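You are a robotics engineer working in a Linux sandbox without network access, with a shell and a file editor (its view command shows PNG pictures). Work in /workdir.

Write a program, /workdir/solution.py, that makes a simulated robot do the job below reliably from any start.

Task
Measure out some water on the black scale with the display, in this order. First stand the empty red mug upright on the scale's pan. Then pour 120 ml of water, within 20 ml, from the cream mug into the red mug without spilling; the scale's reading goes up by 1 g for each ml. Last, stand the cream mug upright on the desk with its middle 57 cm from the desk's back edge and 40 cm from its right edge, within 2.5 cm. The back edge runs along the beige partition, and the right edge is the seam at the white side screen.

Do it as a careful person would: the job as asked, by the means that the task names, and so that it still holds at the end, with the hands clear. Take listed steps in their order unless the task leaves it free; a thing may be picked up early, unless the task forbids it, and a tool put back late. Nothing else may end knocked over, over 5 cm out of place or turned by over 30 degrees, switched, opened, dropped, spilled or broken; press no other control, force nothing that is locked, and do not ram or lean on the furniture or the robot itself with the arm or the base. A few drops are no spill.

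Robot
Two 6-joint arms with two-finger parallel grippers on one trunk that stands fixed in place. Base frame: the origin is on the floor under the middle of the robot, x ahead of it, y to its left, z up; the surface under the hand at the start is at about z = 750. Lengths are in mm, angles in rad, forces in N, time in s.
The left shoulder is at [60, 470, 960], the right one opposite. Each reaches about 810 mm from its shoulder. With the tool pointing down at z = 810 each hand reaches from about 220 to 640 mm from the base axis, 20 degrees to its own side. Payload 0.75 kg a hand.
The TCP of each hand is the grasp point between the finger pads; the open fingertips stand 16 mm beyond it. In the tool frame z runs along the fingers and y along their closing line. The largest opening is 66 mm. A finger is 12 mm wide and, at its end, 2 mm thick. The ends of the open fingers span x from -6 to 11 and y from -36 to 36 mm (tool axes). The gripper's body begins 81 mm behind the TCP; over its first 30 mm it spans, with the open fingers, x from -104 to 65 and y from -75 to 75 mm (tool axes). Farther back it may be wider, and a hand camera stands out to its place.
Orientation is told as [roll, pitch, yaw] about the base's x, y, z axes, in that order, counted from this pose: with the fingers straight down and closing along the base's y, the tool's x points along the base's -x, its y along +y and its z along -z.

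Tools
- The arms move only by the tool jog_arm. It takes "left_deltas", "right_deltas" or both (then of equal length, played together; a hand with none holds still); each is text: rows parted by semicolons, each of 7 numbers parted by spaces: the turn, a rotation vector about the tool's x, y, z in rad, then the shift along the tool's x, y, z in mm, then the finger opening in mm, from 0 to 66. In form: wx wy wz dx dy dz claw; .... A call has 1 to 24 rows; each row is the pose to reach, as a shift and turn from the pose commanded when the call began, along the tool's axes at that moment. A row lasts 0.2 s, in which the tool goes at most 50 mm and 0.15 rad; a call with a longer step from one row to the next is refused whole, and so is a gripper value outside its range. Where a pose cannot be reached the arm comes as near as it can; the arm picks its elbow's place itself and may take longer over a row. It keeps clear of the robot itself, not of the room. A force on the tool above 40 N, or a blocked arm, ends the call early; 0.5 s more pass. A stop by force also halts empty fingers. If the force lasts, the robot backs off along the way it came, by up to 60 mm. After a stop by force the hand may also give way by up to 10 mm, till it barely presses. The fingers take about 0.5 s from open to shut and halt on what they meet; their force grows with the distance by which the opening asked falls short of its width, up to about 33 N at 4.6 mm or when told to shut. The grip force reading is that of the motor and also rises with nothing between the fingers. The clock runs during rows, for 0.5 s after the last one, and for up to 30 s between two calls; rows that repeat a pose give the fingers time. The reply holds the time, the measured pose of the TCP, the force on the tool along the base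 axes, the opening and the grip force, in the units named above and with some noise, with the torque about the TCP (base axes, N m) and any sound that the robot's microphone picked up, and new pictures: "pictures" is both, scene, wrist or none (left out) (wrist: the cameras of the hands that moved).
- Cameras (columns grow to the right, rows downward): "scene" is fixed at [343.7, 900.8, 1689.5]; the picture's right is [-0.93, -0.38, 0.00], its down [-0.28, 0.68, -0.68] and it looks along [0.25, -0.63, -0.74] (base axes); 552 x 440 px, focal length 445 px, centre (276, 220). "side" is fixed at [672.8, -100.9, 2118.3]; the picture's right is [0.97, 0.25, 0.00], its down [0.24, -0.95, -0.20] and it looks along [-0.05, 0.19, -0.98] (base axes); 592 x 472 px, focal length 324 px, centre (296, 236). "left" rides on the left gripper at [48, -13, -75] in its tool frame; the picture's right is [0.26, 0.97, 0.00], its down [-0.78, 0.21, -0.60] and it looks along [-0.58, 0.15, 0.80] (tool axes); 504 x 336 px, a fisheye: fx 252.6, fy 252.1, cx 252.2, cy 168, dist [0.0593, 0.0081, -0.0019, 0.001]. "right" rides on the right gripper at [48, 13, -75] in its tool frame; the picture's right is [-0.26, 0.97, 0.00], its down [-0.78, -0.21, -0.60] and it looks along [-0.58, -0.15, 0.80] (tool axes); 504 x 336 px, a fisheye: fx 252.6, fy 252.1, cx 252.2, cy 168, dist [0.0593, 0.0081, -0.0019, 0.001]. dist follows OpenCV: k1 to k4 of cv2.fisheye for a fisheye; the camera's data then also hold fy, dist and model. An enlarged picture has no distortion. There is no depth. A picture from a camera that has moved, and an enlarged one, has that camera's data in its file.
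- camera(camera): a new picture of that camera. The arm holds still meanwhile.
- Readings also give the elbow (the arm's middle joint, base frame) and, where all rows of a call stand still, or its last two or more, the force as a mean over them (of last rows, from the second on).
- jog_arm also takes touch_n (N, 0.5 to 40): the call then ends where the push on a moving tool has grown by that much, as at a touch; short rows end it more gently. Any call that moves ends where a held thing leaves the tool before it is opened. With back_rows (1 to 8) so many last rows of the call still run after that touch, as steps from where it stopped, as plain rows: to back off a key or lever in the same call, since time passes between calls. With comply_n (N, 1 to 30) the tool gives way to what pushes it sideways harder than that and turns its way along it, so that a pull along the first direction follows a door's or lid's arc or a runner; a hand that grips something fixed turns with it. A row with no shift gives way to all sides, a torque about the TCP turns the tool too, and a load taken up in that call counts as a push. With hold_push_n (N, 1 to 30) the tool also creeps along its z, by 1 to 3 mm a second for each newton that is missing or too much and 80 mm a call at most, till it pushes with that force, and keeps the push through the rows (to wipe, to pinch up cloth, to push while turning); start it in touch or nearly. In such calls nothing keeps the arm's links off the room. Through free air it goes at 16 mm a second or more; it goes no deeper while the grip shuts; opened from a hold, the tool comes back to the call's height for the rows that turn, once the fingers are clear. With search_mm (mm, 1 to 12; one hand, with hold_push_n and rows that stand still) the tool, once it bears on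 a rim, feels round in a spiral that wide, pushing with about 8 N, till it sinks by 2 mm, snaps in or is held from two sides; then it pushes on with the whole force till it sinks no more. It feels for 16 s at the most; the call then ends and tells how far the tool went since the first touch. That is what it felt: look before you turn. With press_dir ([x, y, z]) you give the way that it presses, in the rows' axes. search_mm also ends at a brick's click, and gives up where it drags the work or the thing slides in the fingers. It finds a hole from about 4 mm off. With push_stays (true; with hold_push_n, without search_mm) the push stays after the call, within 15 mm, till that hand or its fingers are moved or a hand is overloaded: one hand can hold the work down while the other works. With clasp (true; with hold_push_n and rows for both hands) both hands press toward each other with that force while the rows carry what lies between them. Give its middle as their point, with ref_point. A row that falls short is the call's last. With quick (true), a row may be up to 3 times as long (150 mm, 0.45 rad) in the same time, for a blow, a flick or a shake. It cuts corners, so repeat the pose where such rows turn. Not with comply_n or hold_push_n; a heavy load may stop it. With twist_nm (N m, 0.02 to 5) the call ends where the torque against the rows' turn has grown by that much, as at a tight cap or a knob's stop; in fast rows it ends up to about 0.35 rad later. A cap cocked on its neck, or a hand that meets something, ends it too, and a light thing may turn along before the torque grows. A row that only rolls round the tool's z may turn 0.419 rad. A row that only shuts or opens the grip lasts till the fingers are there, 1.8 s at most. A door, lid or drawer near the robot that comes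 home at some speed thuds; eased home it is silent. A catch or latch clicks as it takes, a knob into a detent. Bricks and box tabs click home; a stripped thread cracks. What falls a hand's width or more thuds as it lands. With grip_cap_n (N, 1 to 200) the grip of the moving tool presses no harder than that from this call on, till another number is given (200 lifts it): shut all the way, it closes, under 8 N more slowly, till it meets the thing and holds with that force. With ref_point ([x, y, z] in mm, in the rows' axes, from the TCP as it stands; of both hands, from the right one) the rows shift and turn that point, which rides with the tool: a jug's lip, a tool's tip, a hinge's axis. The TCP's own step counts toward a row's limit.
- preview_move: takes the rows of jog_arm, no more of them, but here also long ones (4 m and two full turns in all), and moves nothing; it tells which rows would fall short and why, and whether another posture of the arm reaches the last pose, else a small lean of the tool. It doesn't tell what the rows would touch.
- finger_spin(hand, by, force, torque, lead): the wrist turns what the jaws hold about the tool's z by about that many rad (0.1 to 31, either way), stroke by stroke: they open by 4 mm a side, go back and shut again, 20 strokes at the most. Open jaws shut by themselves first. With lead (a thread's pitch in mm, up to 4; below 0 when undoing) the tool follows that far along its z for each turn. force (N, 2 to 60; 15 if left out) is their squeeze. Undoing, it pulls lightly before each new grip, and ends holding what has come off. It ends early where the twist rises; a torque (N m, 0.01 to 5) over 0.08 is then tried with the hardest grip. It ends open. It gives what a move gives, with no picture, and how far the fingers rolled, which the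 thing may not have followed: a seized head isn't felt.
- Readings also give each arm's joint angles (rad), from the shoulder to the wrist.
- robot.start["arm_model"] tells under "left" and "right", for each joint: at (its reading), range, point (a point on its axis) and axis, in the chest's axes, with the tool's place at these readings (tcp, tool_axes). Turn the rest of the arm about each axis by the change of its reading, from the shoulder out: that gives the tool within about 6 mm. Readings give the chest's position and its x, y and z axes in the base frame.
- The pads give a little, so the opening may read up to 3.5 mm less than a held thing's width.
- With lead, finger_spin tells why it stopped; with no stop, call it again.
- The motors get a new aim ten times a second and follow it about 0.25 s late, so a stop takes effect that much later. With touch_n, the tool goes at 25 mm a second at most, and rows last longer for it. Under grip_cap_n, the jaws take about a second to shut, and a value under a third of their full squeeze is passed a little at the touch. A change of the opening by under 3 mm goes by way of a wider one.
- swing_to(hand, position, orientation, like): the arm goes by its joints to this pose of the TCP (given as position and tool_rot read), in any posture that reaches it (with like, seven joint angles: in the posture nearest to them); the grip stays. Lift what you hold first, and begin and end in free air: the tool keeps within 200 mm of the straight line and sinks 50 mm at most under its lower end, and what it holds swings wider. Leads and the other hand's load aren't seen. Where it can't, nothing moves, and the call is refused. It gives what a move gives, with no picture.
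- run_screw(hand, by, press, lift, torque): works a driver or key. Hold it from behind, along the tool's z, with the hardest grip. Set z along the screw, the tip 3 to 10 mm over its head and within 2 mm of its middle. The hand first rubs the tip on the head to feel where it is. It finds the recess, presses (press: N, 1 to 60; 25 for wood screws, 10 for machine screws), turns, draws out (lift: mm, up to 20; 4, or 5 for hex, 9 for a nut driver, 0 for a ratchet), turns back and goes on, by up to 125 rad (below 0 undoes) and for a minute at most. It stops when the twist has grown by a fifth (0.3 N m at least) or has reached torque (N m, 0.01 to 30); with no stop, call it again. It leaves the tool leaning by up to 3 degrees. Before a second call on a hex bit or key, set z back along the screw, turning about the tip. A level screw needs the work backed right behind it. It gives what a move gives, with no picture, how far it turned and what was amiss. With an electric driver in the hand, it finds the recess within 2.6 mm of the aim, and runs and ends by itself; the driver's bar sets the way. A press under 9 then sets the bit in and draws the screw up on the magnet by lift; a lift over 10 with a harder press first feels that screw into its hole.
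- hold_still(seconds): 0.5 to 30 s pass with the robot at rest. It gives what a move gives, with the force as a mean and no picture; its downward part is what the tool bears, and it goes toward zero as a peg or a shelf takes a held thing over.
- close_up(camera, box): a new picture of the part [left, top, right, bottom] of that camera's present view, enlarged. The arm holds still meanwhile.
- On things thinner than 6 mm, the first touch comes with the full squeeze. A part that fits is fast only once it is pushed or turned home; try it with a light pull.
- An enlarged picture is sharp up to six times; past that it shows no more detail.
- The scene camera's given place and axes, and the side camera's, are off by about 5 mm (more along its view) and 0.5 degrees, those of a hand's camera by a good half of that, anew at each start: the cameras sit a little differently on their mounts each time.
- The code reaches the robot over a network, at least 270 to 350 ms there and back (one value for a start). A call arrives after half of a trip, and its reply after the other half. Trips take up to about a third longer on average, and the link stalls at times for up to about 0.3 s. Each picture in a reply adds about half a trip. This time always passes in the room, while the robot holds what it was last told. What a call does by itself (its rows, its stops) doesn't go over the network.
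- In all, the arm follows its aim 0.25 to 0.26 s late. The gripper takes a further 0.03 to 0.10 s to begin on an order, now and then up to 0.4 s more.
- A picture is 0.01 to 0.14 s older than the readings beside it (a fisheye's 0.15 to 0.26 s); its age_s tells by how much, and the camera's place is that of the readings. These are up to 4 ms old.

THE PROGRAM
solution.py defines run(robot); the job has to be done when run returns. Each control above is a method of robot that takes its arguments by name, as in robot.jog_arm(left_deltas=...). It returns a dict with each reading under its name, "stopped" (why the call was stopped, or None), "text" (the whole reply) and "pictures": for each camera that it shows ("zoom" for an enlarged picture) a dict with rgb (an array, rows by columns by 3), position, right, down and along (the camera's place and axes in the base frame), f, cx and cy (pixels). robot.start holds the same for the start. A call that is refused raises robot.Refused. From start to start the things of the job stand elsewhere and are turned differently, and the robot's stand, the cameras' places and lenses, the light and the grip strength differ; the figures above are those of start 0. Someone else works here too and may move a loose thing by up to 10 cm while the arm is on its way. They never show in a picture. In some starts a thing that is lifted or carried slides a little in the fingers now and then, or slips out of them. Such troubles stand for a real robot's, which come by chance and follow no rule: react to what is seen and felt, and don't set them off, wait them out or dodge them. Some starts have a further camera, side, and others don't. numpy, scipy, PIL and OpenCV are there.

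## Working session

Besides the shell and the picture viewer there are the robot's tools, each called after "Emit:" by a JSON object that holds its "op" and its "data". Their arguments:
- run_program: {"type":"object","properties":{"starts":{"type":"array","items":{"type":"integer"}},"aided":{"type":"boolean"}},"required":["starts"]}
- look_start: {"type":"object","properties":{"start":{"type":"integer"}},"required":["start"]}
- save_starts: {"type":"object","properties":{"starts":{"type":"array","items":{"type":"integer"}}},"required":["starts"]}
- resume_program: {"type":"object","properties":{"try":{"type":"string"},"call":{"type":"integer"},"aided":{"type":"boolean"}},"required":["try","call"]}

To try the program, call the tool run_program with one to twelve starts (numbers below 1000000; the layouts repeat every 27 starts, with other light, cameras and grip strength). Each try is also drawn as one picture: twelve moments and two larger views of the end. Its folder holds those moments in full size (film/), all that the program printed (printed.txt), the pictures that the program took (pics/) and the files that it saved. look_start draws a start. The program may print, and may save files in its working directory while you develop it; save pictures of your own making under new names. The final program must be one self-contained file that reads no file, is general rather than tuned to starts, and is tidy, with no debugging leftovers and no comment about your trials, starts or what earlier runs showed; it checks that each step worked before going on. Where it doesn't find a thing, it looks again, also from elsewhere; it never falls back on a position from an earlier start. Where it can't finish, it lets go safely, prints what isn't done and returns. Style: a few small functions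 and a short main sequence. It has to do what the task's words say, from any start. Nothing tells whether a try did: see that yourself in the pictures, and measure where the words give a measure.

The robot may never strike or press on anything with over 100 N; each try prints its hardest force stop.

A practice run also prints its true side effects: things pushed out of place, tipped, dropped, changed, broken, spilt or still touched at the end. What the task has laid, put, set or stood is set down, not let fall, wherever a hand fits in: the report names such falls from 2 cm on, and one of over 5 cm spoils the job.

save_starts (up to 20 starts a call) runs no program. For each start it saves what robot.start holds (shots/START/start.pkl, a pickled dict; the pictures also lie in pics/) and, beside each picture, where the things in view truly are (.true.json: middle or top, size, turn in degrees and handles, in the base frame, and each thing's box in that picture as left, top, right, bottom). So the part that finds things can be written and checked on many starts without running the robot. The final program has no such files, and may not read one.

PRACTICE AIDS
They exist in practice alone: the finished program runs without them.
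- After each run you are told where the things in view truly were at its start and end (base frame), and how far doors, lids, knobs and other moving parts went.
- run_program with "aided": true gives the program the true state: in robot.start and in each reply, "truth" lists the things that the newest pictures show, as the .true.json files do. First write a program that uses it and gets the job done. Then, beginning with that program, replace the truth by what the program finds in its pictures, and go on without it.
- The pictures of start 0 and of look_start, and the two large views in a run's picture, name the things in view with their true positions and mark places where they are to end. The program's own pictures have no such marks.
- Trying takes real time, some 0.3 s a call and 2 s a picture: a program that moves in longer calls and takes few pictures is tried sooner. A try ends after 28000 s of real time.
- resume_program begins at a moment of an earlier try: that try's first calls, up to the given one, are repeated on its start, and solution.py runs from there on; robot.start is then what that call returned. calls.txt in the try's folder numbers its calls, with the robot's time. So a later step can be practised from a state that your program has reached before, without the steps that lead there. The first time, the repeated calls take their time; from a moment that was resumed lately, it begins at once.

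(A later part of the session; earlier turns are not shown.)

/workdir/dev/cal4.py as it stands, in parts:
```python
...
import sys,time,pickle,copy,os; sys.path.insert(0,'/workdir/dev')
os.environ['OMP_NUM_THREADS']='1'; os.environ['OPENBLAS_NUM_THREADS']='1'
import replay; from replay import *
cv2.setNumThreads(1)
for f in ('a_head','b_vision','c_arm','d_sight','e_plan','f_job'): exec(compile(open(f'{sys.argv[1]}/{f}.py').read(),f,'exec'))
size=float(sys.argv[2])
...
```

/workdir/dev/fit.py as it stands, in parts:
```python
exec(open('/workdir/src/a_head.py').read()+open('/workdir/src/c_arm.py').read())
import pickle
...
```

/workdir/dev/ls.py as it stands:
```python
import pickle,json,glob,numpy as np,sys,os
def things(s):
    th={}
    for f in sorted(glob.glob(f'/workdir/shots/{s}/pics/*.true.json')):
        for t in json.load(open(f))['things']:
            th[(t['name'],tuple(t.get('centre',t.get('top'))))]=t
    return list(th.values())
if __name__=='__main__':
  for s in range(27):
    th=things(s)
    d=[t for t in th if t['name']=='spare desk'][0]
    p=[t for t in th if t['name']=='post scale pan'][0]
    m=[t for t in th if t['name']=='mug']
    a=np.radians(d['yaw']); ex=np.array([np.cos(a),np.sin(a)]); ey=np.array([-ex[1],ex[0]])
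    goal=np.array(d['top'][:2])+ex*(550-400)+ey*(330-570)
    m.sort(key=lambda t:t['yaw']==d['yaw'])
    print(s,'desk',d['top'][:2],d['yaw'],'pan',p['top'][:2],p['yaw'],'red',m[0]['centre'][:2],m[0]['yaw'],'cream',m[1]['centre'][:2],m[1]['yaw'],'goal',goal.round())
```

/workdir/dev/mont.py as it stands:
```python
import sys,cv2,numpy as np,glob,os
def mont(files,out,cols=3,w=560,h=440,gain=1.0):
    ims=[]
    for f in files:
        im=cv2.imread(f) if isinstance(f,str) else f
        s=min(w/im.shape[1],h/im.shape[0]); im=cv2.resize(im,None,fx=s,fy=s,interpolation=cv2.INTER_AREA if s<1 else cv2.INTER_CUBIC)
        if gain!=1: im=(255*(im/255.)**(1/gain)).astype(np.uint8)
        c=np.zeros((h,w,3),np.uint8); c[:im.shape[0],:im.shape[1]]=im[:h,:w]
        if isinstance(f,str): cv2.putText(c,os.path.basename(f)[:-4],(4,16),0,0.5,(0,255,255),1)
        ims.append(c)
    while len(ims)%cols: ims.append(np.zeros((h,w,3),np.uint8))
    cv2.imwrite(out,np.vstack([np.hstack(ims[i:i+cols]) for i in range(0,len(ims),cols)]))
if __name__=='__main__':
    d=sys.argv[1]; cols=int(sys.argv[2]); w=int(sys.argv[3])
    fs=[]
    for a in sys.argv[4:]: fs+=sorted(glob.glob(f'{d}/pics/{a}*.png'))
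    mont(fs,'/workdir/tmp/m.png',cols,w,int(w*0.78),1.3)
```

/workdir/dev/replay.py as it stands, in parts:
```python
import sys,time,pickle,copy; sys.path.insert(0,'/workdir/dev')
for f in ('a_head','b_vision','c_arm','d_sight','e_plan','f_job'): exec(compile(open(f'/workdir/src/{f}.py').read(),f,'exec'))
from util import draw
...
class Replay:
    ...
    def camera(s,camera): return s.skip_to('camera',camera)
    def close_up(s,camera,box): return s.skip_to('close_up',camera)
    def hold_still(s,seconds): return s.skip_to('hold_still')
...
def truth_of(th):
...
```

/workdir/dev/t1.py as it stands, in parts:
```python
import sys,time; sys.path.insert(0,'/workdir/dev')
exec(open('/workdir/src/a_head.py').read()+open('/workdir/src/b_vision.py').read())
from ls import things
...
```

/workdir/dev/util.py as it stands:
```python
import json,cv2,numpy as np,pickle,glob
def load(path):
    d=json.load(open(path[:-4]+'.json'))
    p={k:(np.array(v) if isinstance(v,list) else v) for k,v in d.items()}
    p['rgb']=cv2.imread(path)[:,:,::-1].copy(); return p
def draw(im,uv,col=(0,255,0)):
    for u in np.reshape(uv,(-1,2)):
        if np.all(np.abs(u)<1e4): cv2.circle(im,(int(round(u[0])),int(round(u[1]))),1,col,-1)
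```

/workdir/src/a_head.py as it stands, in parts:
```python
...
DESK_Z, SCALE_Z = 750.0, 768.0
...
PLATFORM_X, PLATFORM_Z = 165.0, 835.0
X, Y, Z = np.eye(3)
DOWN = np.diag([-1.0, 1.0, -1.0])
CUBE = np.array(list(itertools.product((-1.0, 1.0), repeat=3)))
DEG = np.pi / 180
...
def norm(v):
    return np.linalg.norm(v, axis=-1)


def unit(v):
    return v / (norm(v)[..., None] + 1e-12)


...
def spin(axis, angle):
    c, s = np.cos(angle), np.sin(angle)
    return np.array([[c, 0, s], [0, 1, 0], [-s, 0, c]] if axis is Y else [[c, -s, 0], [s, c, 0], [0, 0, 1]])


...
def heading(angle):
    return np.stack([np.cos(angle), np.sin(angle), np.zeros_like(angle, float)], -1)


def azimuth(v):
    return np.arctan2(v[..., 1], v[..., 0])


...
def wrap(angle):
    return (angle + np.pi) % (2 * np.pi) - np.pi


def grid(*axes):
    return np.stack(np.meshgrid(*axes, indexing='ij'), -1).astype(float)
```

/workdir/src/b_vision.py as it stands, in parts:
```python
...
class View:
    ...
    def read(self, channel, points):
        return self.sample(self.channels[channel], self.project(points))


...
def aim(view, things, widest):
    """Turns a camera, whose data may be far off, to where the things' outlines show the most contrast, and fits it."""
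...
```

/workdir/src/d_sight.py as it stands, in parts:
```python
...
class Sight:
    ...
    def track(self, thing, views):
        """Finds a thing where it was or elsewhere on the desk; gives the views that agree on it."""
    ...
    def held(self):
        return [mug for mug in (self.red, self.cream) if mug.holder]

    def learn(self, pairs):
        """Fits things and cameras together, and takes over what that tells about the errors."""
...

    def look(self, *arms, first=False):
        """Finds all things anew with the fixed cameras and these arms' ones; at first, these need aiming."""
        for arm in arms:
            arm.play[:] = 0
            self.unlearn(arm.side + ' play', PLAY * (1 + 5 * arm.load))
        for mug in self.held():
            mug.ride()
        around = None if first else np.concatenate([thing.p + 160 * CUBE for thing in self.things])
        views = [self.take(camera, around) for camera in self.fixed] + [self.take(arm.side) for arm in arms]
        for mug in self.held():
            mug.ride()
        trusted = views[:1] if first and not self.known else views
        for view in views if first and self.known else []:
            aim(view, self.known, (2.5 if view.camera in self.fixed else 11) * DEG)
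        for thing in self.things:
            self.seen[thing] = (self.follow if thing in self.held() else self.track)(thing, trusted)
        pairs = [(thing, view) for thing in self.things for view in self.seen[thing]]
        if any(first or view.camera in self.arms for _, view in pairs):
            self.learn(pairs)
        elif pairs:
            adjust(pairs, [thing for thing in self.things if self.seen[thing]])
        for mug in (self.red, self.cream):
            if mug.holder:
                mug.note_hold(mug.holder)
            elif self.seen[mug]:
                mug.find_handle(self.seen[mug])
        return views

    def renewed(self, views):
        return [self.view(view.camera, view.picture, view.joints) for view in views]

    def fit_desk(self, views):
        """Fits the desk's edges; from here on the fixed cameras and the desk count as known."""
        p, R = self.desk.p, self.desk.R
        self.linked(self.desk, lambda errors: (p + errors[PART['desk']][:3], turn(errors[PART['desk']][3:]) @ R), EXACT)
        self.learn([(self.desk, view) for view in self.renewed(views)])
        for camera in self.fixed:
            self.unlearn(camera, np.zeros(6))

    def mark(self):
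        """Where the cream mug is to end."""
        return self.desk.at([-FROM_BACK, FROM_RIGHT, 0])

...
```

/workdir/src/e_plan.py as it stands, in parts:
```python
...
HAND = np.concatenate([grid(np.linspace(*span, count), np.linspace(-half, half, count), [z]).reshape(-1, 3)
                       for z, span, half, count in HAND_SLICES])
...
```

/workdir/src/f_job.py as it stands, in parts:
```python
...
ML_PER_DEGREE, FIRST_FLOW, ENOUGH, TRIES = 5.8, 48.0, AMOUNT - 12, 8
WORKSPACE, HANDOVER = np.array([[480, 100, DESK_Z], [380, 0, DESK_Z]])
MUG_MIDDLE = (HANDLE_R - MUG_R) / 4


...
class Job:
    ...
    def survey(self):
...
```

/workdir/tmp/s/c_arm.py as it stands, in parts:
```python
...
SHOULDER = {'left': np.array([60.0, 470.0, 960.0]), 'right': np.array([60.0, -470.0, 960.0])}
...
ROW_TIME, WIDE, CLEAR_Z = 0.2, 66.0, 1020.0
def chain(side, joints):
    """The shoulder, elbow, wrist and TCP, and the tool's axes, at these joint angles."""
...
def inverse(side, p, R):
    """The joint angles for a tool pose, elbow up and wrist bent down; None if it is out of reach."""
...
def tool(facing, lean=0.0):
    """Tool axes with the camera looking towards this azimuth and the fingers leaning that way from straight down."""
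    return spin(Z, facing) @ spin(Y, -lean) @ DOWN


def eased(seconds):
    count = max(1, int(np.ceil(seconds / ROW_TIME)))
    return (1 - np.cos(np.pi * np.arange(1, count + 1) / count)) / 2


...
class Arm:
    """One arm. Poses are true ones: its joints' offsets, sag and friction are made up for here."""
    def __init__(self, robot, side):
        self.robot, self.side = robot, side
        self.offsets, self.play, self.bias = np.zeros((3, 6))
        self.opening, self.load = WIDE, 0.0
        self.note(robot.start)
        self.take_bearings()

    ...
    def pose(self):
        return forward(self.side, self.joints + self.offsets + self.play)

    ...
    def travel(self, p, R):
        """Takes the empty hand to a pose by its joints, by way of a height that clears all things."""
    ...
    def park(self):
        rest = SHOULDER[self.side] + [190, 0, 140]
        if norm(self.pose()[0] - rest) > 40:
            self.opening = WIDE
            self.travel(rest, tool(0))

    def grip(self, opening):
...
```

View /workdir/tmp/m.png

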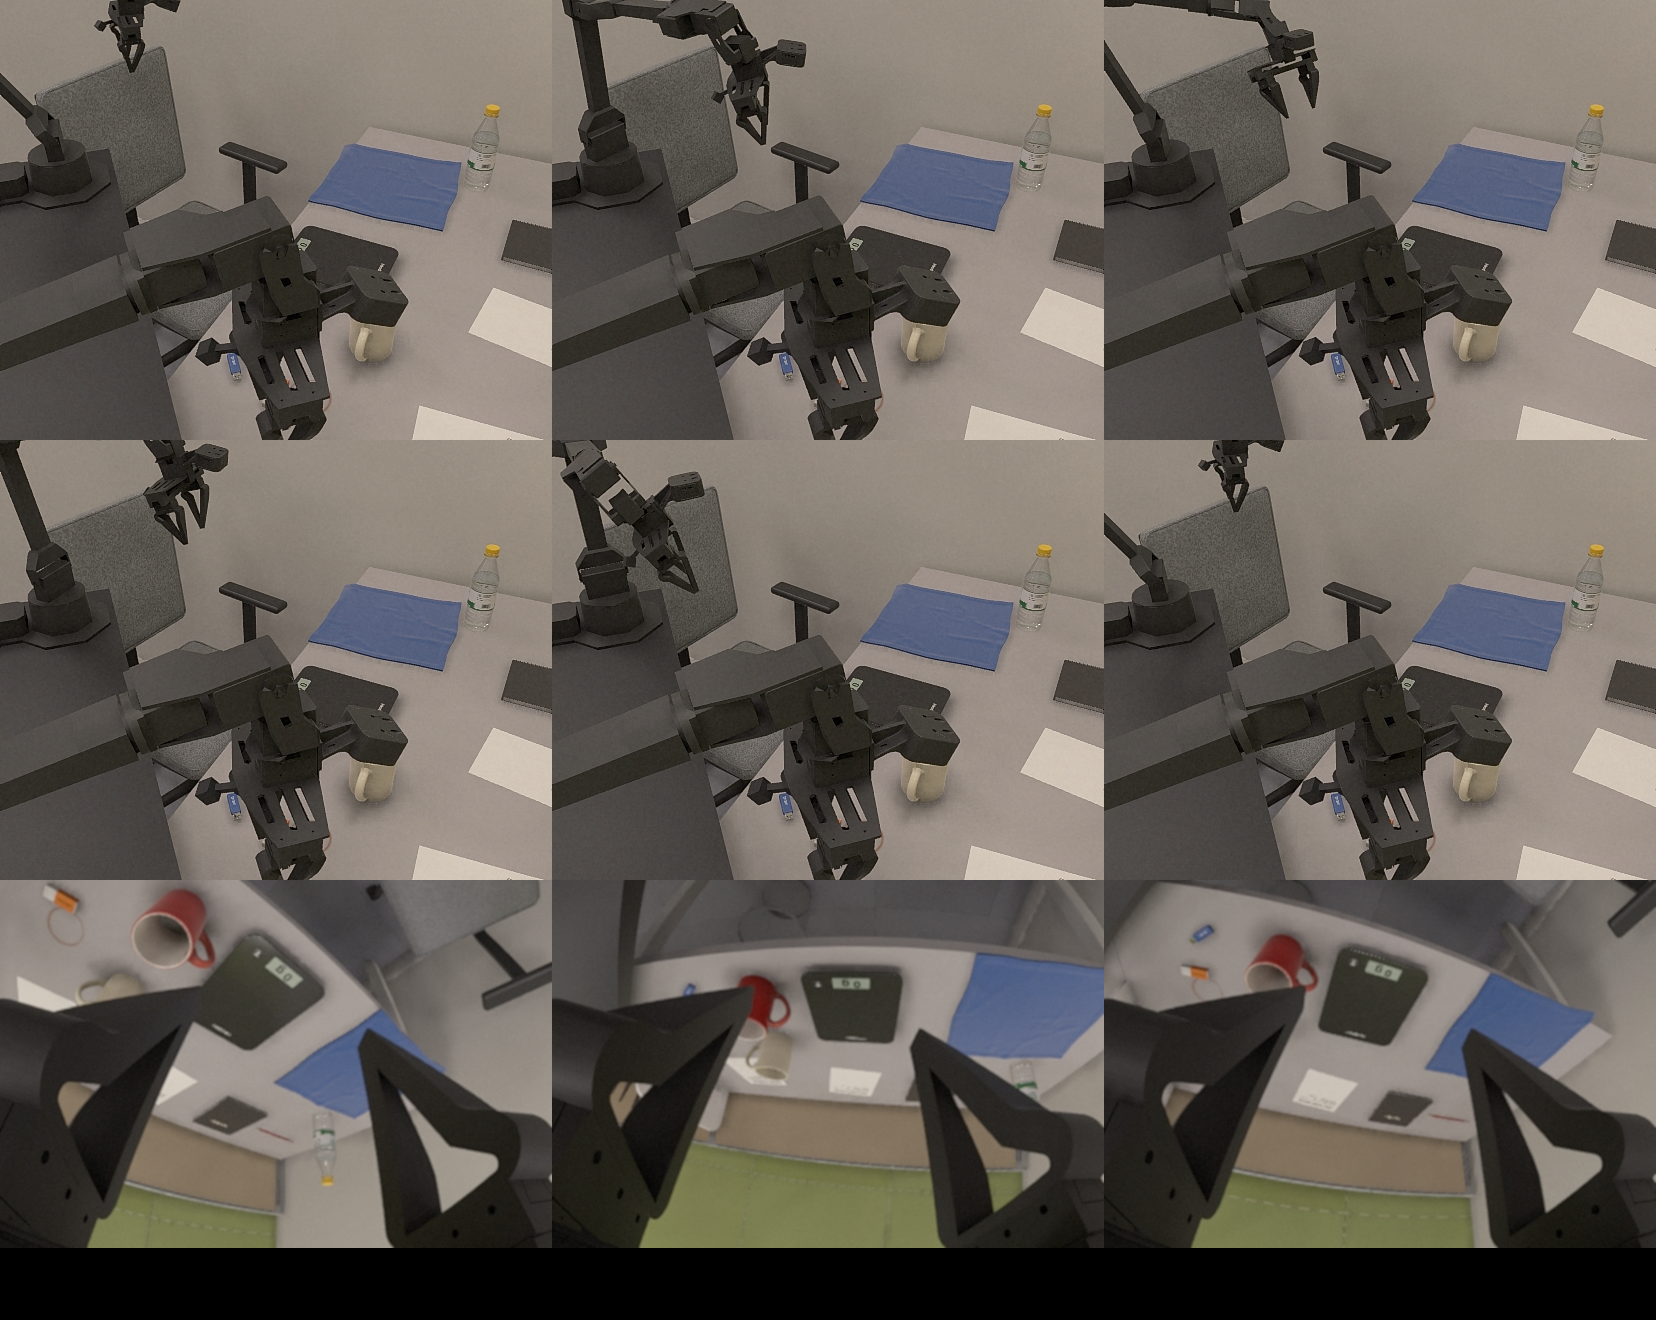

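```bash
cd /workdir/dev && python - <<'E'
import pickle,glob,json,numpy as np
np.set_printoptions(precision=0,suppress=True,linewidth=200)
P={}
for f in glob.glob('/workdir/runs/*/pics/000_scene.json')+glob.glob('/workdir/shots/*/pics/*scene.json'):
    try: d=json.load(open(f))
    except Exception as e: continue
    if 'position' in d: P[tuple(np.round(d['position']))]=f
print(len(P))
if not P: print(glob.glob('/workdir/runs/042_start1000/pics/*')[:6], glob.glob('/workdir/shots/*')[:3])
A=np.array(list(P)); 
import matplotlib; matplotlib.use('Agg')
E
ls /workdir/runs/042_start1000/pics | head -5; ls /workdir/shots | wc -l; python - <<'E'
import pickle,numpy as np
log=pickle.load(open('/workdir/runs/044_start271/log.pkl','rb'))
for i in range(145,153):
    n,kw,r=log[i]
    print(i,n,{k:r.get(k) for k in ('t','left_position','left_opening','left_grip_force','left_ft_force','stopped')}, [ (t['centre'],t['yaw'],t['tilt']) for t in (r.get('truth') or []) if t['name']=='mug'])
E
```

```text
136
000_left.json
000_left.png
000_right.json
000_right.png
000_scene.json
34
145 hold_still {'t': 296.6, 'left_position': [355.3, -38.4, 891.4], 'left_opening': 66.0, 'left_grip_force': 0.1, 'left_ft_force': [-1.3, 1.1, -1.6], 'stopped': None} [([590.0, 93.0, 815.0], 31.0, 0), ([378.0, -53.0, 797.0], -93.0, 0)]
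146 camera {'t': None, 'left_position': None, 'left_opening': None, 'left_grip_force': None, 'left_ft_force': None, 'stopped': None} [([590.0, 93.0, 815.0], 31.0, 0), ([378.0, -53.0, 797.0], -93.0, 0)]
147 jog_arm {'t': 299.7, 'left_position': [356.5, -38.1, 871.0], 'left_opening': 36.0, 'left_grip_force': 0.1, 'left_ft_force': [0.0, 1.6, -2.5], 'stopped': None} [([590.0, 93.0, 815.0], 31.0, 0), ([378.0, -53.0, 797.0], -93.0, 0)]
148 jog_arm {'t': 302.3, 'left_position': [358.8, -38.6, 836.4], 'left_opening': 36.0, 'left_grip_force': 0.6, 'left_ft_force': [-6.5, 6.0, 3.8], 'stopped': None} [([590.0, 93.0, 815.0], 31.0, 0), ([378.0, -53.0, 798.0], -93.0, 0)]
149 jog_arm {'t': 308.9, 'left_position': [361.0, -38.1, 837.6], 'left_opening': 17.0, 'left_grip_force': 32.4, 'left_ft_force': [-0.5, 1.4, 4.4], 'stopped': None} [([590.0, 93.0, 815.0], 31.0, 0), ([374.0, -53.0, 798.0], -93.0, 1)]
150 jog_arm {'t': 310.8, 'left_position': [360.3, -38.6, 838.0], 'left_opening': 36.0, 'left_grip_force': 0.1, 'left_ft_force': [0.5, 1.6, 3.3], 'stopped': None} [([590.0, 93.0, 815.0], 31.0, 0), ([374.0, -52.0, 797.0], -95.0, 0)]
151 jog_arm {'t': 313.4, 'left_position': [358.2, -39.8, 896.8], 'left_opening': 36.0, 'left_grip_force': 0.0, 'left_ft_force': [2.8, -2.4, -3.3], 'stopped': None} [([590.0, 93.0, 815.0], 31.0, 0), ([374.0, -52.0, 797.0], -95.0, 0)]
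152 jog_arm {'t': 315.3, 'left_position': [358.2, -39.9, 897.4], 'left_opening': 66.0, 'left_grip_force': 0.2, 'left_ft_force': [1.0, 0.3, -2.4], 'stopped': None} [([590.0, 93.0, 815.0], 31.0, 0), ([374.0, -52.0, 797.0], -95.0, 0)]Traceback (most recent call last):
  File "<stdin>", line 11, in <module>
ModuleNotFoundError: No module named 'matplotlib'
```

```bash
cd /workdir/dev && cat > park.py <<'E'
import glob,json; from replay import *
P={}
for f in glob.glob('/workdir/runs/*/pics/000_scene.json')+glob.glob('/workdir/shots/*/pics/*scene.json'):
    d=json.load(open(f)); P[tuple(np.round(d['position'],-1))]=f
def body(side,a,r=190,h=140):
    a=-a*np.sign(SHOULDER[side][1])
    p,R=SHOULDER[side]+r*heading(a)+h*Z,tool(a)
    pts=chain(side,inverse(side,p,R))[0]
    return np.r_[np.linspace(pts[0]-120*Z,pts[0],3),np.concatenate([np.linspace(u,v,8) for u,v in zip(pts,pts[1:])]),[p+R@[70,0,-90]]]
T=grid([300,400,500,600],[-150,0,150,300,400],[800]).reshape(-1,3)
rows=[]
for e in sorted(P,key=lambda e:e[1]):
    e=np.array(e); o=[]
    for side in SHOULDER:
        for a in (-0.5,0,0.5,1.0,1.4):
            lines=np.linspace(T,e,60)
            d=cdist(lines.reshape(-1,3),body(side,a)).min(1).reshape(60,-1).min(0)
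            o.append((d<55).mean()*100)
    rows.append(o)
    if max(o[1],o[6])>10: print(e,P[tuple(e)].split('/')[3],'L',np.array(o[:5]),'R',np.array(o[5:]))
rows=np.array(rows); print(len(rows),rows.mean(0),(rows>30).mean(0))
print(np.array(list(P)).min(0),np.array(list(P)).max(0))
E
python park.py
```

```text
[ 290. -900. 1560.] 040_start225 L [0. 0. 0. 0. 0.] R [ 0. 25.  0.  0.  0.]
[ 140. -810. 1560.] 044_start217 L [0. 0. 0. 0. 0.] R [45. 85. 55. 10.  0.]
[ 160. -780. 1620.] 040_start136 L [0. 0. 0. 0. 0.] R [10. 40. 45.  5.  0.]
[ 250. -770. 1560.] 039_start216 L [0. 0. 0. 0. 0.] R [10. 25. 20.  0.  0.]
[ 210. -760. 1660.] 042_start1006 L [0. 0. 0. 0. 0.] R [ 5. 20. 20.  0.  0.]
[  90. -730. 1630.] 040_start137 L [0. 0. 0. 0. 0.] R [15. 40. 50. 30.  0.]
[-260.  450. 1950.] 037_start173 L [ 5. 20. 35. 35. 30.] R [0. 0. 0. 0. 0.]
[-310.  450. 1940.] 032_start95 L [ 5. 20. 35. 40. 35.] R [0. 0. 0. 0. 0.]
[-420.  480. 1800.] 032_start78 L [25. 20. 25. 40. 60.] R [0. 0. 0. 0. 0.]
[-490.  510. 1700.] 039_start186 L [40. 20. 20. 30. 45.] R [0. 0. 0. 0. 0.]
[ 180.  590. 1830.] 037_start171 L [ 0. 20. 10.  0.  0.] R [0. 0. 0. 0. 0.]
[-570.  600. 1540.] 037_start172 L [40. 35. 25. 25. 40.] R [0. 0. 0. 0. 0.]
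[ 180.  600. 1850.] 034_start124 L [ 0. 20. 10.  0.  0.] R [0. 0. 0. 0. 0.]
[-790.  790. 1730.] 037_start170 L [35. 40. 30. 40. 35.] R [0. 0. 0. 0. 0.]
[ 260.  790. 1710.] 035_start144 L [ 5. 15. 10.  0.  0.] R [0. 0. 0. 0. 0.]
[ 280.  820. 1690.] 041_start198 L [ 0. 15.  0.  0.  0.] R [0. 0. 0. 0. 0.]
[ 170.  840. 1630.] 038_start178 L [30. 40. 20.  0.  0.] R [0. 0. 0. 0. 0.]
[-350.  840. 2120.] 032_start85 L [40. 30. 30. 25. 35.] R [0. 0. 0. 0. 0.]
[ 230.  870. 1580.] 034_start117 L [25. 25. 10.  0.  0.] R [0. 0. 0. 0. 0.]
[ 220.  880. 1620.] 040_start232 L [20. 30. 15.  0.  0.] R [0. 0. 0. 0. 0.]
[ 270.  910. 1560.] 042_start1000 L [ 5. 15.  0.  0.  0.] R [0. 0. 0. 0. 0.]
[ 300.  930. 1590.] 032_start83 L [ 0. 15.  0.  0.  0.] R [0. 0. 0. 0. 0.]
[ 260.  930. 1560.] 042_start1001 L [15. 15.  5.  0.  0.] R [0. 0. 0. 0. 0.]
[ 290. 1000. 1520.] 031_start54 L [ 0. 15.  0.  0.  0.] R [0. 0. 0. 0. 0.]
[ 250. 1080. 1930.] 031_start63 L [ 5. 15.  5.  0.  0.] R [0. 0. 0. 0. 0.]
[ 220. 1310. 1690.] 035_start162 L [15. 15.  5.  0.  0.] R [0. 0. 0. 0. 0.]
136 [2.3 3.3 2.1 1.7 2.1 0.6 2.2 2.2 0.3 0. ] [0. 0. 0. 0. 0. 0. 0. 0. 0. 0.]
[ -790. -1080.  1520.] [ 910. 1310. 2280.]
```

```bash
cd /workdir/dev && cat > park2.py <<'E'
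import glob,json; from replay import *
def body(side,q):
    pts,R=chain(side,q)
    return np.r_[np.concatenate([np.linspace(u,v,8) for u,v in zip(pts,pts[1:])]),pts[-1]+HAND@R.T]
def parked(a): return body('right',inverse('right',SHOULDER['right']+190*heading(a)+140*Z,tool(a)))
B={a:parked(a) for a in (0,0.8,1.0)}
out=[]
for f in sorted(glob.glob('/workdir/runs/03[6-9]_*/log.pkl')+glob.glob('/workdir/runs/04*/log.pkl')):
    log=pickle.load(open(f,'rb'))
    qs=[np.delete(r['left_joint angles'],2) for n,kw,r in log[4:] if isinstance(r,dict) and 'left_joint angles' in r]
    out.append([min(cdist(body('left',q),b).min() for q in qs) for b in B.values()])
out=np.array(out); print(len(out)); print(np.sort(out,0)[:8])
P=[json.load(open(f))['position'] for f in glob.glob('/workdir/runs/*/pics/000_side.json')]
P=np.unique(np.round(P),axis=0); print(len(P),P.min(0),P.max(0))
T=grid([300,400,500,600],[-150,0,150,300,400],[800]).reshape(-1,3)
for a,b in B.items():
    print(a,np.sort([(cdist(np.linspace(T,e,60).reshape(-1,3),b).min(1).reshape(60,-1).min(0)<40).mean()*100 for e in P])[-8:])
E
python park2.py
```

```text
73
[[249.7 108.6  78.2]
 [275.5 109.2  78.3]
 [284.3 111.3  82.8]
 [285.1 118.4 107.8]
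 [287.8 118.4 121.5]
 [289.2 131.1 131. ]
 [290.  132.7 135.1]
 [290.1 139.7 142.3]]
129 [ -14. -441. 2038.] [1186.  713. 2198.]
0 [0. 0. 0. 0. 0. 0. 0. 0.]
0.8 [0. 0. 0. 0. 0. 0. 0. 0.]
1.0 [0. 0. 0. 0. 0. 0. 0. 0.]
```

```bash
cd /workdir/dev && sed -i 's/for a in (0,0.8,1.0)/for a in (0,1.0,1.3,1.5)/; s/print(np.sort(out,0)\[:8\])/print(np.sort(out,0)[:5])/' park2.py && python park2.py; python - <<'E'
import sys; sys.path.insert(0,'/workdir/dev')
from replay import *
import glob
def body(side,q):
    pts,R=chain(side,q)
    return np.r_[np.concatenate([np.linspace(u,v,8) for u,v in zip(pts,pts[1:])]),pts[-1]+HAND@R.T]
b=body('right',inverse('right',SHOULDER['right']+190*heading(1.3)+140*Z,tool(1.3)))
res=[]
for f in sorted(glob.glob('/workdir/runs/03[6-9]_*/log.pkl')+glob.glob('/workdir/runs/04*/log.pkl')):
    log=pickle.load(open(f,'rb'))
    d,i=min((cdist(body('left',np.delete(r['left_joint angles'],2)),b).min(),i) for i,(n,kw,r) in enumerate(log) if i>3 and isinstance(r,dict) and 'left_joint angles' in r)
    res.append((round(d),f.split('/')[3],i,log[i][2]['left_position'],log[0][2]['left_position']))
for r in sorted(res)[:6]: print(r)
E
```

```text
73
[[249.7  78.2  87.1  78.2]
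 [275.5  78.3  87.3  78.3]
 [284.3  82.8  90.9  82.8]
 [285.1 107.8 109.2 107.9]
 [287.8 121.5 118.3 121.5]]
129 [ -14. -441. 2038.] [1186.  713. 2198.]
0 [0. 0. 0. 0. 0. 0. 0. 0.]
1.0 [0. 0. 0. 0. 0. 0. 0. 0.]
1.3 [0. 0. 0. 0. 0. 0. 0. 0.]
1.5 [0. 0. 0. 0. 0. 0. 0. 0.]
(87, '040_start136', 18, [224.1, -61.6, 1114.0], [336.1, 113.2, 1050.1])
(87, '040_start217', 22, [222.2, -63.7, 1114.4], [326.5, 137.5, 1050.7])
(91, '041_start217', 22, [216.6, -59.7, 1117.2], [326.5, 137.5, 1050.7])
(109, '038_start178', 7, [236.4, -16.2, 1080.7], [262.5, 124.2, 1095.7])
(118, '036_start136', 658, [293.2, -39.9, 1010.6], [336.1, 113.2, 1050.1])
(131, '039_start191', 52, [277.5, -14.3, 1017.3], [279.8, 76.0, 1049.6])
```

```bash
cd /workdir/dev && python - <<'E'
from replay import *
import glob,json
def body(side,q):
    pts,R=chain(side,q)
    return np.r_[np.concatenate([np.linspace(u,v,8) for u,v in zip(pts,pts[1:])]),pts[-1]+HAND@R.T]
for a in (0,1.3):
  b=body('left',inverse('left',SHOULDER['left']+190*heading(-a)+140*Z,tool(-a)))
  res=[]
  for f in sorted(glob.glob('/workdir/runs/03[6-9]_*/log.pkl')+glob.glob('/workdir/runs/04*/log.pkl')):
    log=pickle.load(open(f,'rb'))
    d,i=min((cdist(body('right',np.delete(r['right_joint angles'],2)),b).min(),i) for i,(n,kw,r) in enumerate(log) if i>6 and isinstance(r,dict) and 'right_joint angles' in r and abs(r['left_position'][1]-470)<40 and r['left_position'][0]<280)
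    res.append((round(d),f.split('/')[3],i,log[i][2]['right_position']))
  for r in sorted(res)[:4]: print(a,r)
P={}
for f in glob.glob('/workdir/runs/*/pics/000_scene.json')+glob.glob('/workdir/shots/*/pics/*scene.json'):
    d=json.load(open(f)); P[tuple(np.round(d['position'],-1))]=f
T=grid([300,400,500,600],[-150,0,150,300,400],[800]).reshape(-1,3)
rows=[]
for e in P:
    e=np.array(e)
    for side,s in (('left',-1),('right',1)):
        occ=[(cdist(np.linspace(T,e,60).reshape(-1,3),body(side,inverse(side,SHOULDER[side]+190*heading(s*a)+140*Z,tool(s*a)))).min(1).reshape(60,-1).min(0)<45).mean()*100 for a in (0,1.3)]
        d=[norm(np.cross(unit(WORKSPACE-e),SHOULDER[side]+190*heading(s*a)+290*Z-e)) for a in (0,1.3)]
        rows.append((round(d[0]),round(d[1]),side,occ,e))
for r in sorted(rows,key=lambda r:r[0])[:36]: print(r)
E
```

```text
0 (258, '036_start147', 194, [371.9, 51.0, 1029.2])
0 (264, '038_start180', 33, [194.8, 38.5, 1042.0])
0 (275, '036_start148', 27, [205.9, 29.4, 1035.0])
0 (279, '038_start175', 31, [199.8, 26.7, 1034.6])
1.3 (69, '038_start180', 33, [194.8, 38.5, 1042.0])
1.3 (83, '036_start148', 27, [205.9, 29.4, 1035.0])
1.3 (85, '038_start175', 34, [199.8, 26.6, 1035.0])
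1.3 (90, '038_start176', 30, [202.3, 19.1, 1043.7])
(19, 221, 'right', [np.float64(100.0), np.float64(15.0)], array([ 140., -810., 1560.]))
(56, 217, 'right', [np.float64(80.0), np.float64(15.0)], array([ 160., -780., 1620.]))
(72, 288, 'left', [np.float64(80.0), np.float64(0.0)], array([ 170.,  840., 1630.]))
(73, 170, 'right', [np.float64(60.0), np.float64(30.0)], array([  90., -730., 1630.]))
(85, 265, 'right', [np.float64(90.0), np.float64(0.0)], array([ 250., -770., 1560.]))
(97, 237, 'right', [np.float64(55.00000000000001), np.float64(5.0)], array([ 210., -760., 1660.]))
(107, 319, 'left', [np.float64(75.0), np.float64(0.0)], array([ 220.,  880., 1620.]))
(113, 303, 'left', [np.float64(65.0), np.float64(0.0)], array([ 260.,  790., 1710.]))
(114, 325, 'left', [np.float64(75.0), np.float64(0.0)], array([ 230.,  870., 1580.]))
(114, 257, 'right', [np.float64(40.0), np.float64(0.0)], array([ 250., -760., 1660.]))
(121, 311, 'right', [np.float64(75.0), np.float64(0.0)], array([ 290., -900., 1560.]))
(123, 106, 'left', [np.float64(50.0), np.float64(50.0)], array([-350.,  840., 2120.]))
(124, 319, 'left', [np.float64(65.0), np.float64(0.0)], array([ 280.,  820., 1690.]))
(125, 249, 'right', [np.float64(40.0), np.float64(0.0)], array([ 240., -740., 1690.]))
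(126, 254, 'right', [np.float64(40.0), np.float64(0.0)], array([ 250., -740., 1680.]))
(136, 232, 'right', [np.float64(30.0), np.float64(0.0)], array([ 210., -720., 1730.]))
(140, 339, 'left', [np.float64(40.0), np.float64(0.0)], array([ 250., 1080., 1930.]))
(141, 241, 'right', [np.float64(30.0), np.float64(5.0)], array([ 160., -940., 1990.]))
(147, 353, 'left', [np.float64(50.0), np.float64(0.0)], array([ 270.,  910., 1560.]))
(149, 355, 'left', [np.float64(45.0), np.float64(0.0)], array([ 260.,  930., 1560.]))
(150, 230, 'left', [np.float64(35.0), np.float64(0.0)], array([ 180.,  590., 1830.]))
(151, 233, 'left', [np.float64(35.0), np.float64(0.0)], array([ 180.,  600., 1850.]))
(157, 359, 'left', [np.float64(50.0), np.float64(0.0)], array([ 310.,  910., 1620.]))
(157, 228, 'right', [np.float64(25.0), np.float64(5.0)], array([ 130., -900., 2030.]))
(161, 364, 'left', [np.float64(40.0), np.float64(0.0)], array([ 300.,  930., 1590.]))
(164, 360, 'left', [np.float64(40.0), np.float64(0.0)], array([ 340.,  900., 1690.]))
(164, 345, 'left', [np.float64(45.0), np.float64(0.0)], array([ 350.,  830., 1750.]))
(166, 244, 'right', [np.float64(25.0), np.float64(0.0)], array([ 170., -900., 2030.]))
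(168, 340, 'left', [np.float64(40.0), np.float64(0.0)], array([ 320.,  990., 2050.]))
(175, 361, 'left', [np.float64(40.0), np.float64(0.0)], array([ 370.,  860., 1720.]))
(184, 384, 'left', [np.float64(40.0), np.float64(0.0)], array([ 310.,  950., 1520.]))
(187, 354, 'left', [np.float64(35.0), np.float64(0.0)], array([ 390.,  810., 1800.]))
(191, 389, 'left', [np.float64(40.0), np.float64(0.0)], array([ 290., 1000., 1520.]))
(193, 389, 'left', [np.float64(30.0), np.float64(0.0)], array([ 370.,  950., 1620.]))
(193, 289, 'right', [np.float64(15.0), np.float64(0.0)], array([ 320., -700., 1760.]))
(196, 393, 'left', [np.float64(35.0), np.float64(0.0)], array([ 310., 1000., 1530.]))
```

```bash
cd /workdir && cp -r src old/src17 && python - <<'E'
def sub(p,old,new):
    s=open(p).read(); assert s.count(old)==1,(p,old); open(p,'w').write(s.replace(old,new))
sub('src/d_sight.py','''        trusted = views[:1] if first and not self.known else views
        for view in views if first and self.known else []:
            aim(view, self.known, (2.5 if view.camera in self.fixed else 11) * DEG)
        for thing in self.things:
            self.seen[thing] = (self.follow if thing in self.held() else self.track)(thing, trusted)
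''','''        if first:
            self.align(views)
        for thing in self.things:
            self.seen[thing] = (self.follow if thing in self.held() else self.track)(thing, views)
''')
sub('src/d_sight.py','''    def look(self, *arms, first=False):
''','''    def align(self, views):
        """Aims views at the known things; if there are none yet, at those in the first view that shows any."""
        for view in views:
            for thing in [] if self.known else self.things:
                self.track(thing, [view])
        for view in views if self.known else []:
            aim(view, self.known, (2.5 if view.camera in self.fixed else 11) * DEG)

    def look(self, *arms, first=False):
''')
sub('src/f_job.py','''WORKSPACE, HANDOVER = np.array([[480, 100, DESK_Z], [380, 0, DESK_Z]])
''','')
sub('src/a_head.py','''X, Y, Z = np.eye(3)
''','''WORKSPACE, HANDOVER = np.array([[480, 100, DESK_Z], [380, 0, DESK_Z]])
X, Y, Z = np.eye(3)
''')
sub('src/c_arm.py','''def eased(seconds):''','''def resting_pose(side, eye):
    """Where an idle hand waits: ahead of its shoulder, or turned inwards if it would hide the desk from this eye."""
    hiding = norm(np.cross(unit(WORKSPACE - eye), SHOULDER[side] + [190, 0, 290] - eye)) < 130
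    facing = -1.3 * np.sign(SHOULDER[side][1]) * hiding
    return SHOULDER[side] + 190 * heading(facing) + 140 * Z, tool(facing)


def eased(seconds):''')
sub('src/c_arm.py','''        self.opening, self.load = WIDE, 0.0
''','''        self.opening, self.load = WIDE, 0.0
        self.rest = resting_pose(side, robot.start['pictures']['scene']['position'])
''')
sub('src/c_arm.py','''        rest = SHOULDER[self.side] + [190, 0, 140]
        if norm(self.pose()[0] - rest) > 40:
            self.opening = WIDE
            self.travel(rest, tool(0))
''','''        if norm(self.pose()[0] - self.rest[0]) > 40:
            self.opening = WIDE
            self.travel(*self.rest)
''')
E
awk 'length>120' src/*.py; cd dev; L=$(ls -d ../runs/03[89]_* ../runs/043_*) && M=$(ls -d ../runs/037_* ../runs/04[014]_*) && (python cal4.py ../src 1.0 $M > ../tmp/c_old.txt 2>&1 & python cal4.py ../src 1.2 $L > ../tmp/c_new.txt 2>&1; wait); echo NOSIDE; cat ../tmp/c_old.txt; echo NEW x1.2; cat ../tmp/c_new.txt
```

```text
NOSIDE
037_start136     n5 scene [0.] | err [6. 8. 4.] 
037_start163     n5 scene [0. 1. 1.] | err [16. 14. 13.] 
037_start164     n5 scene [0. 1.] | err [4. 6. 2.] 
037_start165     n5 scene [0. 0. 1.] | err [11. 12.  9.] 
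037_start166     n5 scene [0. 1. 1.] | err [6. 5. 4.] 
037_start167     n5 scene [0. 1. 0.] | err [4. 5. 4.] 
037_start168     n5 scene [0. 0. 0.] | err [7. 9. 7.] 
037_start169     n5 scene [0. 1. 0.] | err [6. 4. 6.] 
037_start170     n5 scene [1.] | err [15. 14. 13.] 
037_start171     n5 scene [1. 1. 1.] | err [10.  9.  9.] 
037_start172     n5 scene [1. 1.] | err [538.  17.  21.] BAD
037_start173     n5 scene [0. 1. 2.] | err [19. 14. 18.] 
040_start136     n5 scene [0.] | err [5. 8. 4.] 
040_start137     n7 scene [0.] | err [ 9. 11.  6.] 
040_start193     n5 scene [0. 1. 0.] | err [17. 14. 16.] 
040_start194     n5 scene [0. 1. 0.] | err [5. 6. 4.] 
040_start195     n5 scene [0. 1. 1.] | err [10.  9.  8.] 
040_start196     n5 scene [1. 1. 1.] | err [15. 14. 16.] 
040_start197     n5 scene [1. 1. 1.] | err [7. 6. 5.] 
040_start217     n6 scene [] | err [12. 10.  9.] 
040_start218     n5 scene [0. 1. 1.] | err [1. 1. 2.] 
040_start225     n5 scene [0.] | err [13.  6.  7.] 
040_start232     n5 scene [0. 2.] | err [12. 10. 12.] 
040_start270     n5 scene [0. 1. 3.] | err [ 7. 11.  4.] 
041_start163     n5 scene [0. 1. 1.] | err [16. 14. 13.] 
041_start191     n5 scene [0. 0. 1.] | err [2. 2. 5.] 
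041_start198     n5 scene [0. 3. 1.] | err [10.  8. 10.] 
041_start217     n6 scene [] | err [10.  8.  8.] 
041_start218     n5 scene [0. 1. 1.] | err [1. 1. 2.] 
041_start232     n5 scene [0. 1.] | err [12. 10. 12.] 
041_start243     n5 scene [0. 2. 1.] | err [2. 2. 4.] 
041_start270     n5 scene [1. 1. 3.] | err [ 7. 10.  3.] 
044_start172     n5 scene [1. 1.] | err [20. 17. 20.] 
044_start197     n5 scene [1. 1. 1.] | err [11.  6.  8.] 
044_start217     n20 scene [] | err [17. 16. 14.] 
044_start271     n5 scene [0. 4. 1.] | err [15. 11. 14.] 
NEW x1.2
038_start174     n6 scene [0. 1. 0.] side [0. 0. 1.] | err [13. 12. 12.] 
038_start175     n5 scene [3. 2. 0.] side [1. 1. 1.] | err [2. 3. 1.] 
038_start176     n5 scene [0. 0. 0.] side [0. 0. 1.] | err [10. 11.  6.] 
038_start177     n5 scene [0. 0. 1.] side [0. 0.] | err [5. 4. 4.] 
038_start178     n5 scene [1.] side [0. 0. 1.] | err [11. 11. 11.] 
038_start179     n5 scene [0. 0. 1.] side [0. 1.] | err [15. 14. 13.] 
038_start180     n5 scene [0. 1. 0.] side [0. 0. 3.] | err [11.  9. 10.] 
038_start181     n5 scene [0. 1. 0.] side [0. 0. 1.] | err [10.  7.  7.] 
038_start182     n5 scene [0. 0. 2.] side [0. 0. 1.] | err [8. 8. 6.] 
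038_start183     n5 scene [1. 1. 1.] side [0. 0. 0.] | err [13. 12. 10.] 
038_start184     n5 scene [1. 1. 0.] side [3.] | err [10.  5.  6.] 
038_start189     n5 scene [0. 1. 0.] side [0. 0. 1.] | err [11. 11.  8.] 
039_start185     n5 scene [0. 0. 0.] side [0. 0. 1.] | err [13. 12. 13.] 
039_start186     n5 scene [3. 1.] side [0. 1. 0.] | err [11.  8.  9.] 
039_start187     n5 scene [0. 1. 1.] side [0. 0. 3.] | err [13. 12. 12.] 
039_start188     n5 scene [1. 2. 1.] side [1. 4.] | err [6. 5. 3.] 
039_start189     n5 scene [0. 1. 0.] side [0. 0. 1.] | err [12. 11.  8.] 
039_start190     n5 scene [0. 0. 1.] side [1. 1. 1.] | err [12. 11.  9.] 
039_start191     n5 scene [0. 0. 1.] side [0. 0. 1.] | err [6. 5. 6.] 
039_start192     n5 scene [5. 1. 0.] side [1. 1. 1.] | err [3. 4. 2.] 
039_start198     n5 scene [0. 1. 1.] side [0. 1. 0.] | err [10.  8. 10.] 
039_start205     n5 scene [0. 1. 1.] side [0. 0. 1.] | err [12.  9. 11.] 
039_start216     n5 scene [3. 1. 1.] side [1. 3. 1.] | err [13. 14. 11.] 
039_start243     n5 scene [0. 1. 3.] side [1. 2. 1.] | err [6. 5. 2.] 
043_start1004    n5 scene [1. 0. 1.] side [1. 1. 1.] | err [5. 5. 2.] 
```

```bash
cd /workdir/dev && cat > ev_mark.py <<'E'
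"""Replays the survey of logs and prints the mark's error: ev_mark.py SRC logs..."""
import sys,os,pickle,glob
os.environ['OMP_NUM_THREADS']='1'; os.environ['OPENBLAS_NUM_THREADS']='1'
sys.path.insert(0,'/workdir/dev')
from replay import truth_of
for f in ('a_head','b_vision','c_arm','d_sight','e_plan','f_job'): exec(compile(open(f'{sys.argv[1]}/{f}.py').read(),f,'exec'))
cv2.setNumThreads(1)
class Done(Exception): pass
class Replay:
    class Refused(Exception): pass
    def __init__(s,path):
        s.all=pickle.load(open(path,'rb')); s.start=dict(s.all[0][2]); s.i=0; s.last=s.start
    def skip_to(s,name,camera=None):
        while True:
            s.i+=1
            if s.i>=len(s.all): raise Done
            n,kw,r=s.all[s.i]
            if isinstance(r,dict) and 'left_joint angles' in r: s.last=r
            if n==name and (camera is None or kw['camera']==camera): return r
    def camera(s,camera): return s.skip_to('camera',camera)
    def close_up(s,camera,box): return s.skip_to('close_up',camera)
    def hold_still(s,seconds): return s.skip_to('hold_still')
    def jog_arm(s,**kw): return dict(s.last,stopped=None)
    def swing_to(s,**kw): return s.last
def _follow(self,path,rest=2,learn=0.5): self.joints=np.array(path[-1])-self.offsets-self.play
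Arm.follow=_follow
for path in sys.argv[2:]:
    rb=Replay(path+'/log.pkl'); tr=truth_of(rb.all[0][2]['truth'])
    try:
        job=Job(rb); job.survey()
    except Exception as e: print(path.split('/')[-1],'EXC',repr(e),flush=True); continue
    s=job.sight; R=spin(Z,tr['desk'][1]); mark=tr['desk'][0]+R@[-570,400,0]
    P=np.array([tr[n][0][:2] for n in ('scale','red','cream')]); Q=np.array([t.p[:2] for t in s.things])
    w=np.array([0.5,1,1]); off=np.average(Q-P,0,w)
    e=np.r_[s.mark()[:2]-mark[:2]-off,0]@R
    print(path.split('/')[-1],'i',rb.i,'back/right err',e[0].round(1),e[1].round(1),'yaw',round(wrap(azimuth(s.desk.R[:,0])-tr['desk'][1])/DEG,2),flush=True)
E
L=$(ls -d ../runs/039_* ../runs/043_* ../runs/044_start172 ../runs/044_start197 ../runs/044_start271) && M=$(ls -d ../runs/04[01]_*) && (python ev_mark.py ../src $M > ../tmp/m1.txt 2>&1 & python ev_mark.py ../src $L > ../tmp/m2.txt 2>&1; wait); cat ../tmp/m1.txt ../tmp/m2.txt
```

```text
040_start136 i 36 back/right err 5.1 2.9 yaw -0.78
040_start137 i 58 back/right err -1.3 1.4 yaw -0.87
040_start193 i 32 back/right err 2.2 5.5 yaw -0.15
040_start194 i 33 back/right err 4.4 1.0 yaw 0.04
040_start195 i 33 back/right err 3.1 1.2 yaw -0.46
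040_start196 i 33 back/right err 5.1 0.3 yaw -0.33
040_start197 i 33 back/right err 7.0 3.9 yaw -0.23
040_start217 i 40 back/right err 17.8 2.6 yaw -0.2
040_start218 i 33 back/right err 1.7 5.1 yaw -0.73
040_start225 i 34 back/right err 4.4 5.7 yaw -0.81
040_start232 i 33 back/right err 5.5 6.9 yaw 0.07
040_start270 i 31 back/right err 3.5 1.3 yaw -0.22
041_start163 i 31 back/right err 3.6 5.2 yaw -0.65
041_start191 i 31 back/right err 5.5 7.0 yaw -0.93
041_start198 i 32 back/right err 5.6 7.8 yaw -1.03
041_start217 i 40 back/right err 18.3 2.1 yaw -0.07
041_start218 i 33 back/right err 1.7 5.5 yaw -0.76
041_start232 i 32 back/right err 5.1 5.3 yaw -0.21
041_start243 i 31 back/right err 3.2 1.8 yaw -0.03
041_start270 i 31 back/right err 3.6 0.8 yaw -0.23
039_start185 i 41 back/right err 1.5 2.2 yaw 0.17
039_start186 i 41 back/right err 0.8 7.2 yaw -0.13
039_start187 i 41 back/right err -1.3 4.6 yaw -0.28
039_start188 i 41 back/right err 1.3 1.9 yaw 0.1
039_start189 i 39 back/right err 2.9 5.1 yaw -0.22
039_start190 i 40 back/right err 2.4 6.9 yaw 0.12
039_start191 i 39 back/right err 3.8 5.9 yaw -0.47
039_start192 i 41 back/right err 3.8 0.3 yaw 0.17
039_start198 i 39 back/right err 2.1 6.2 yaw -0.03
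039_start205 i 39 back/right err 1.9 7.5 yaw -0.09
039_start216 i 39 back/right err 2.8 5.2 yaw -0.2
039_start243 i 39 back/right err 3.4 1.7 yaw 0.06
043_start1004 i 42 back/right err 1.1 0.7 yaw 0.23
044_start172 i 38 back/right err -12.3 6.1 yaw 0.12
044_start197 i 38 back/right err 6.9 5.0 yaw -0.29
044_start271 i 38 back/right err 3.3 0.2 yaw 0.1
```

```bash
cd /workdir && rm -rf tmp/vA tmp/vB && cp -r src tmp/vA && cp -r src tmp/vB && python - <<'E'
def sub(p,old,new):
    s=open(p).read(); assert s.count(old)==1,(p,old); open(p,'w').write(s.replace(old,new))
old='''        self.learn([(self.desk, view) for view in self.renewed(views)])
'''
new='''        views = self.renewed(views)
%s        self.learn([(self.desk, view) for view in views]
                   + [(thing, view) for thing in self.things for view in self.track(thing, views)])
'''
sub('tmp/vA/d_sight.py',old,new%'')
sub('tmp/vB/d_sight.py',old,new%'        self.align([view for view in views if view.camera in self.arms])\n')
E
cd dev; L=$(ls -d ../runs/039_* ../runs/043_* ../runs/044_start172 ../runs/044_start197 ../runs/044_start271 ../runs/040_*) && (timeout 560 python ev_mark.py ../tmp/vA $L > ../tmp/mA.txt 2>&1 & timeout 560 python ev_mark.py ../tmp/vB $L > ../tmp/mB.txt 2>&1; wait); cat ../tmp/m1.txt ../tmp/m2.txt | sort > ../tmp/m0.txt; join <(join <(awk '{print $1,$6,$7,$9}' ../tmp/m0.txt) <(sort ../tmp/mA.txt | awk '{print $1,"|",$6,$7,$9}')) <(sort ../tmp/mB.txt | awk '{print $1,"|",$6,$7,$9}') | column -t
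```

```text
bash: column: command not found
```

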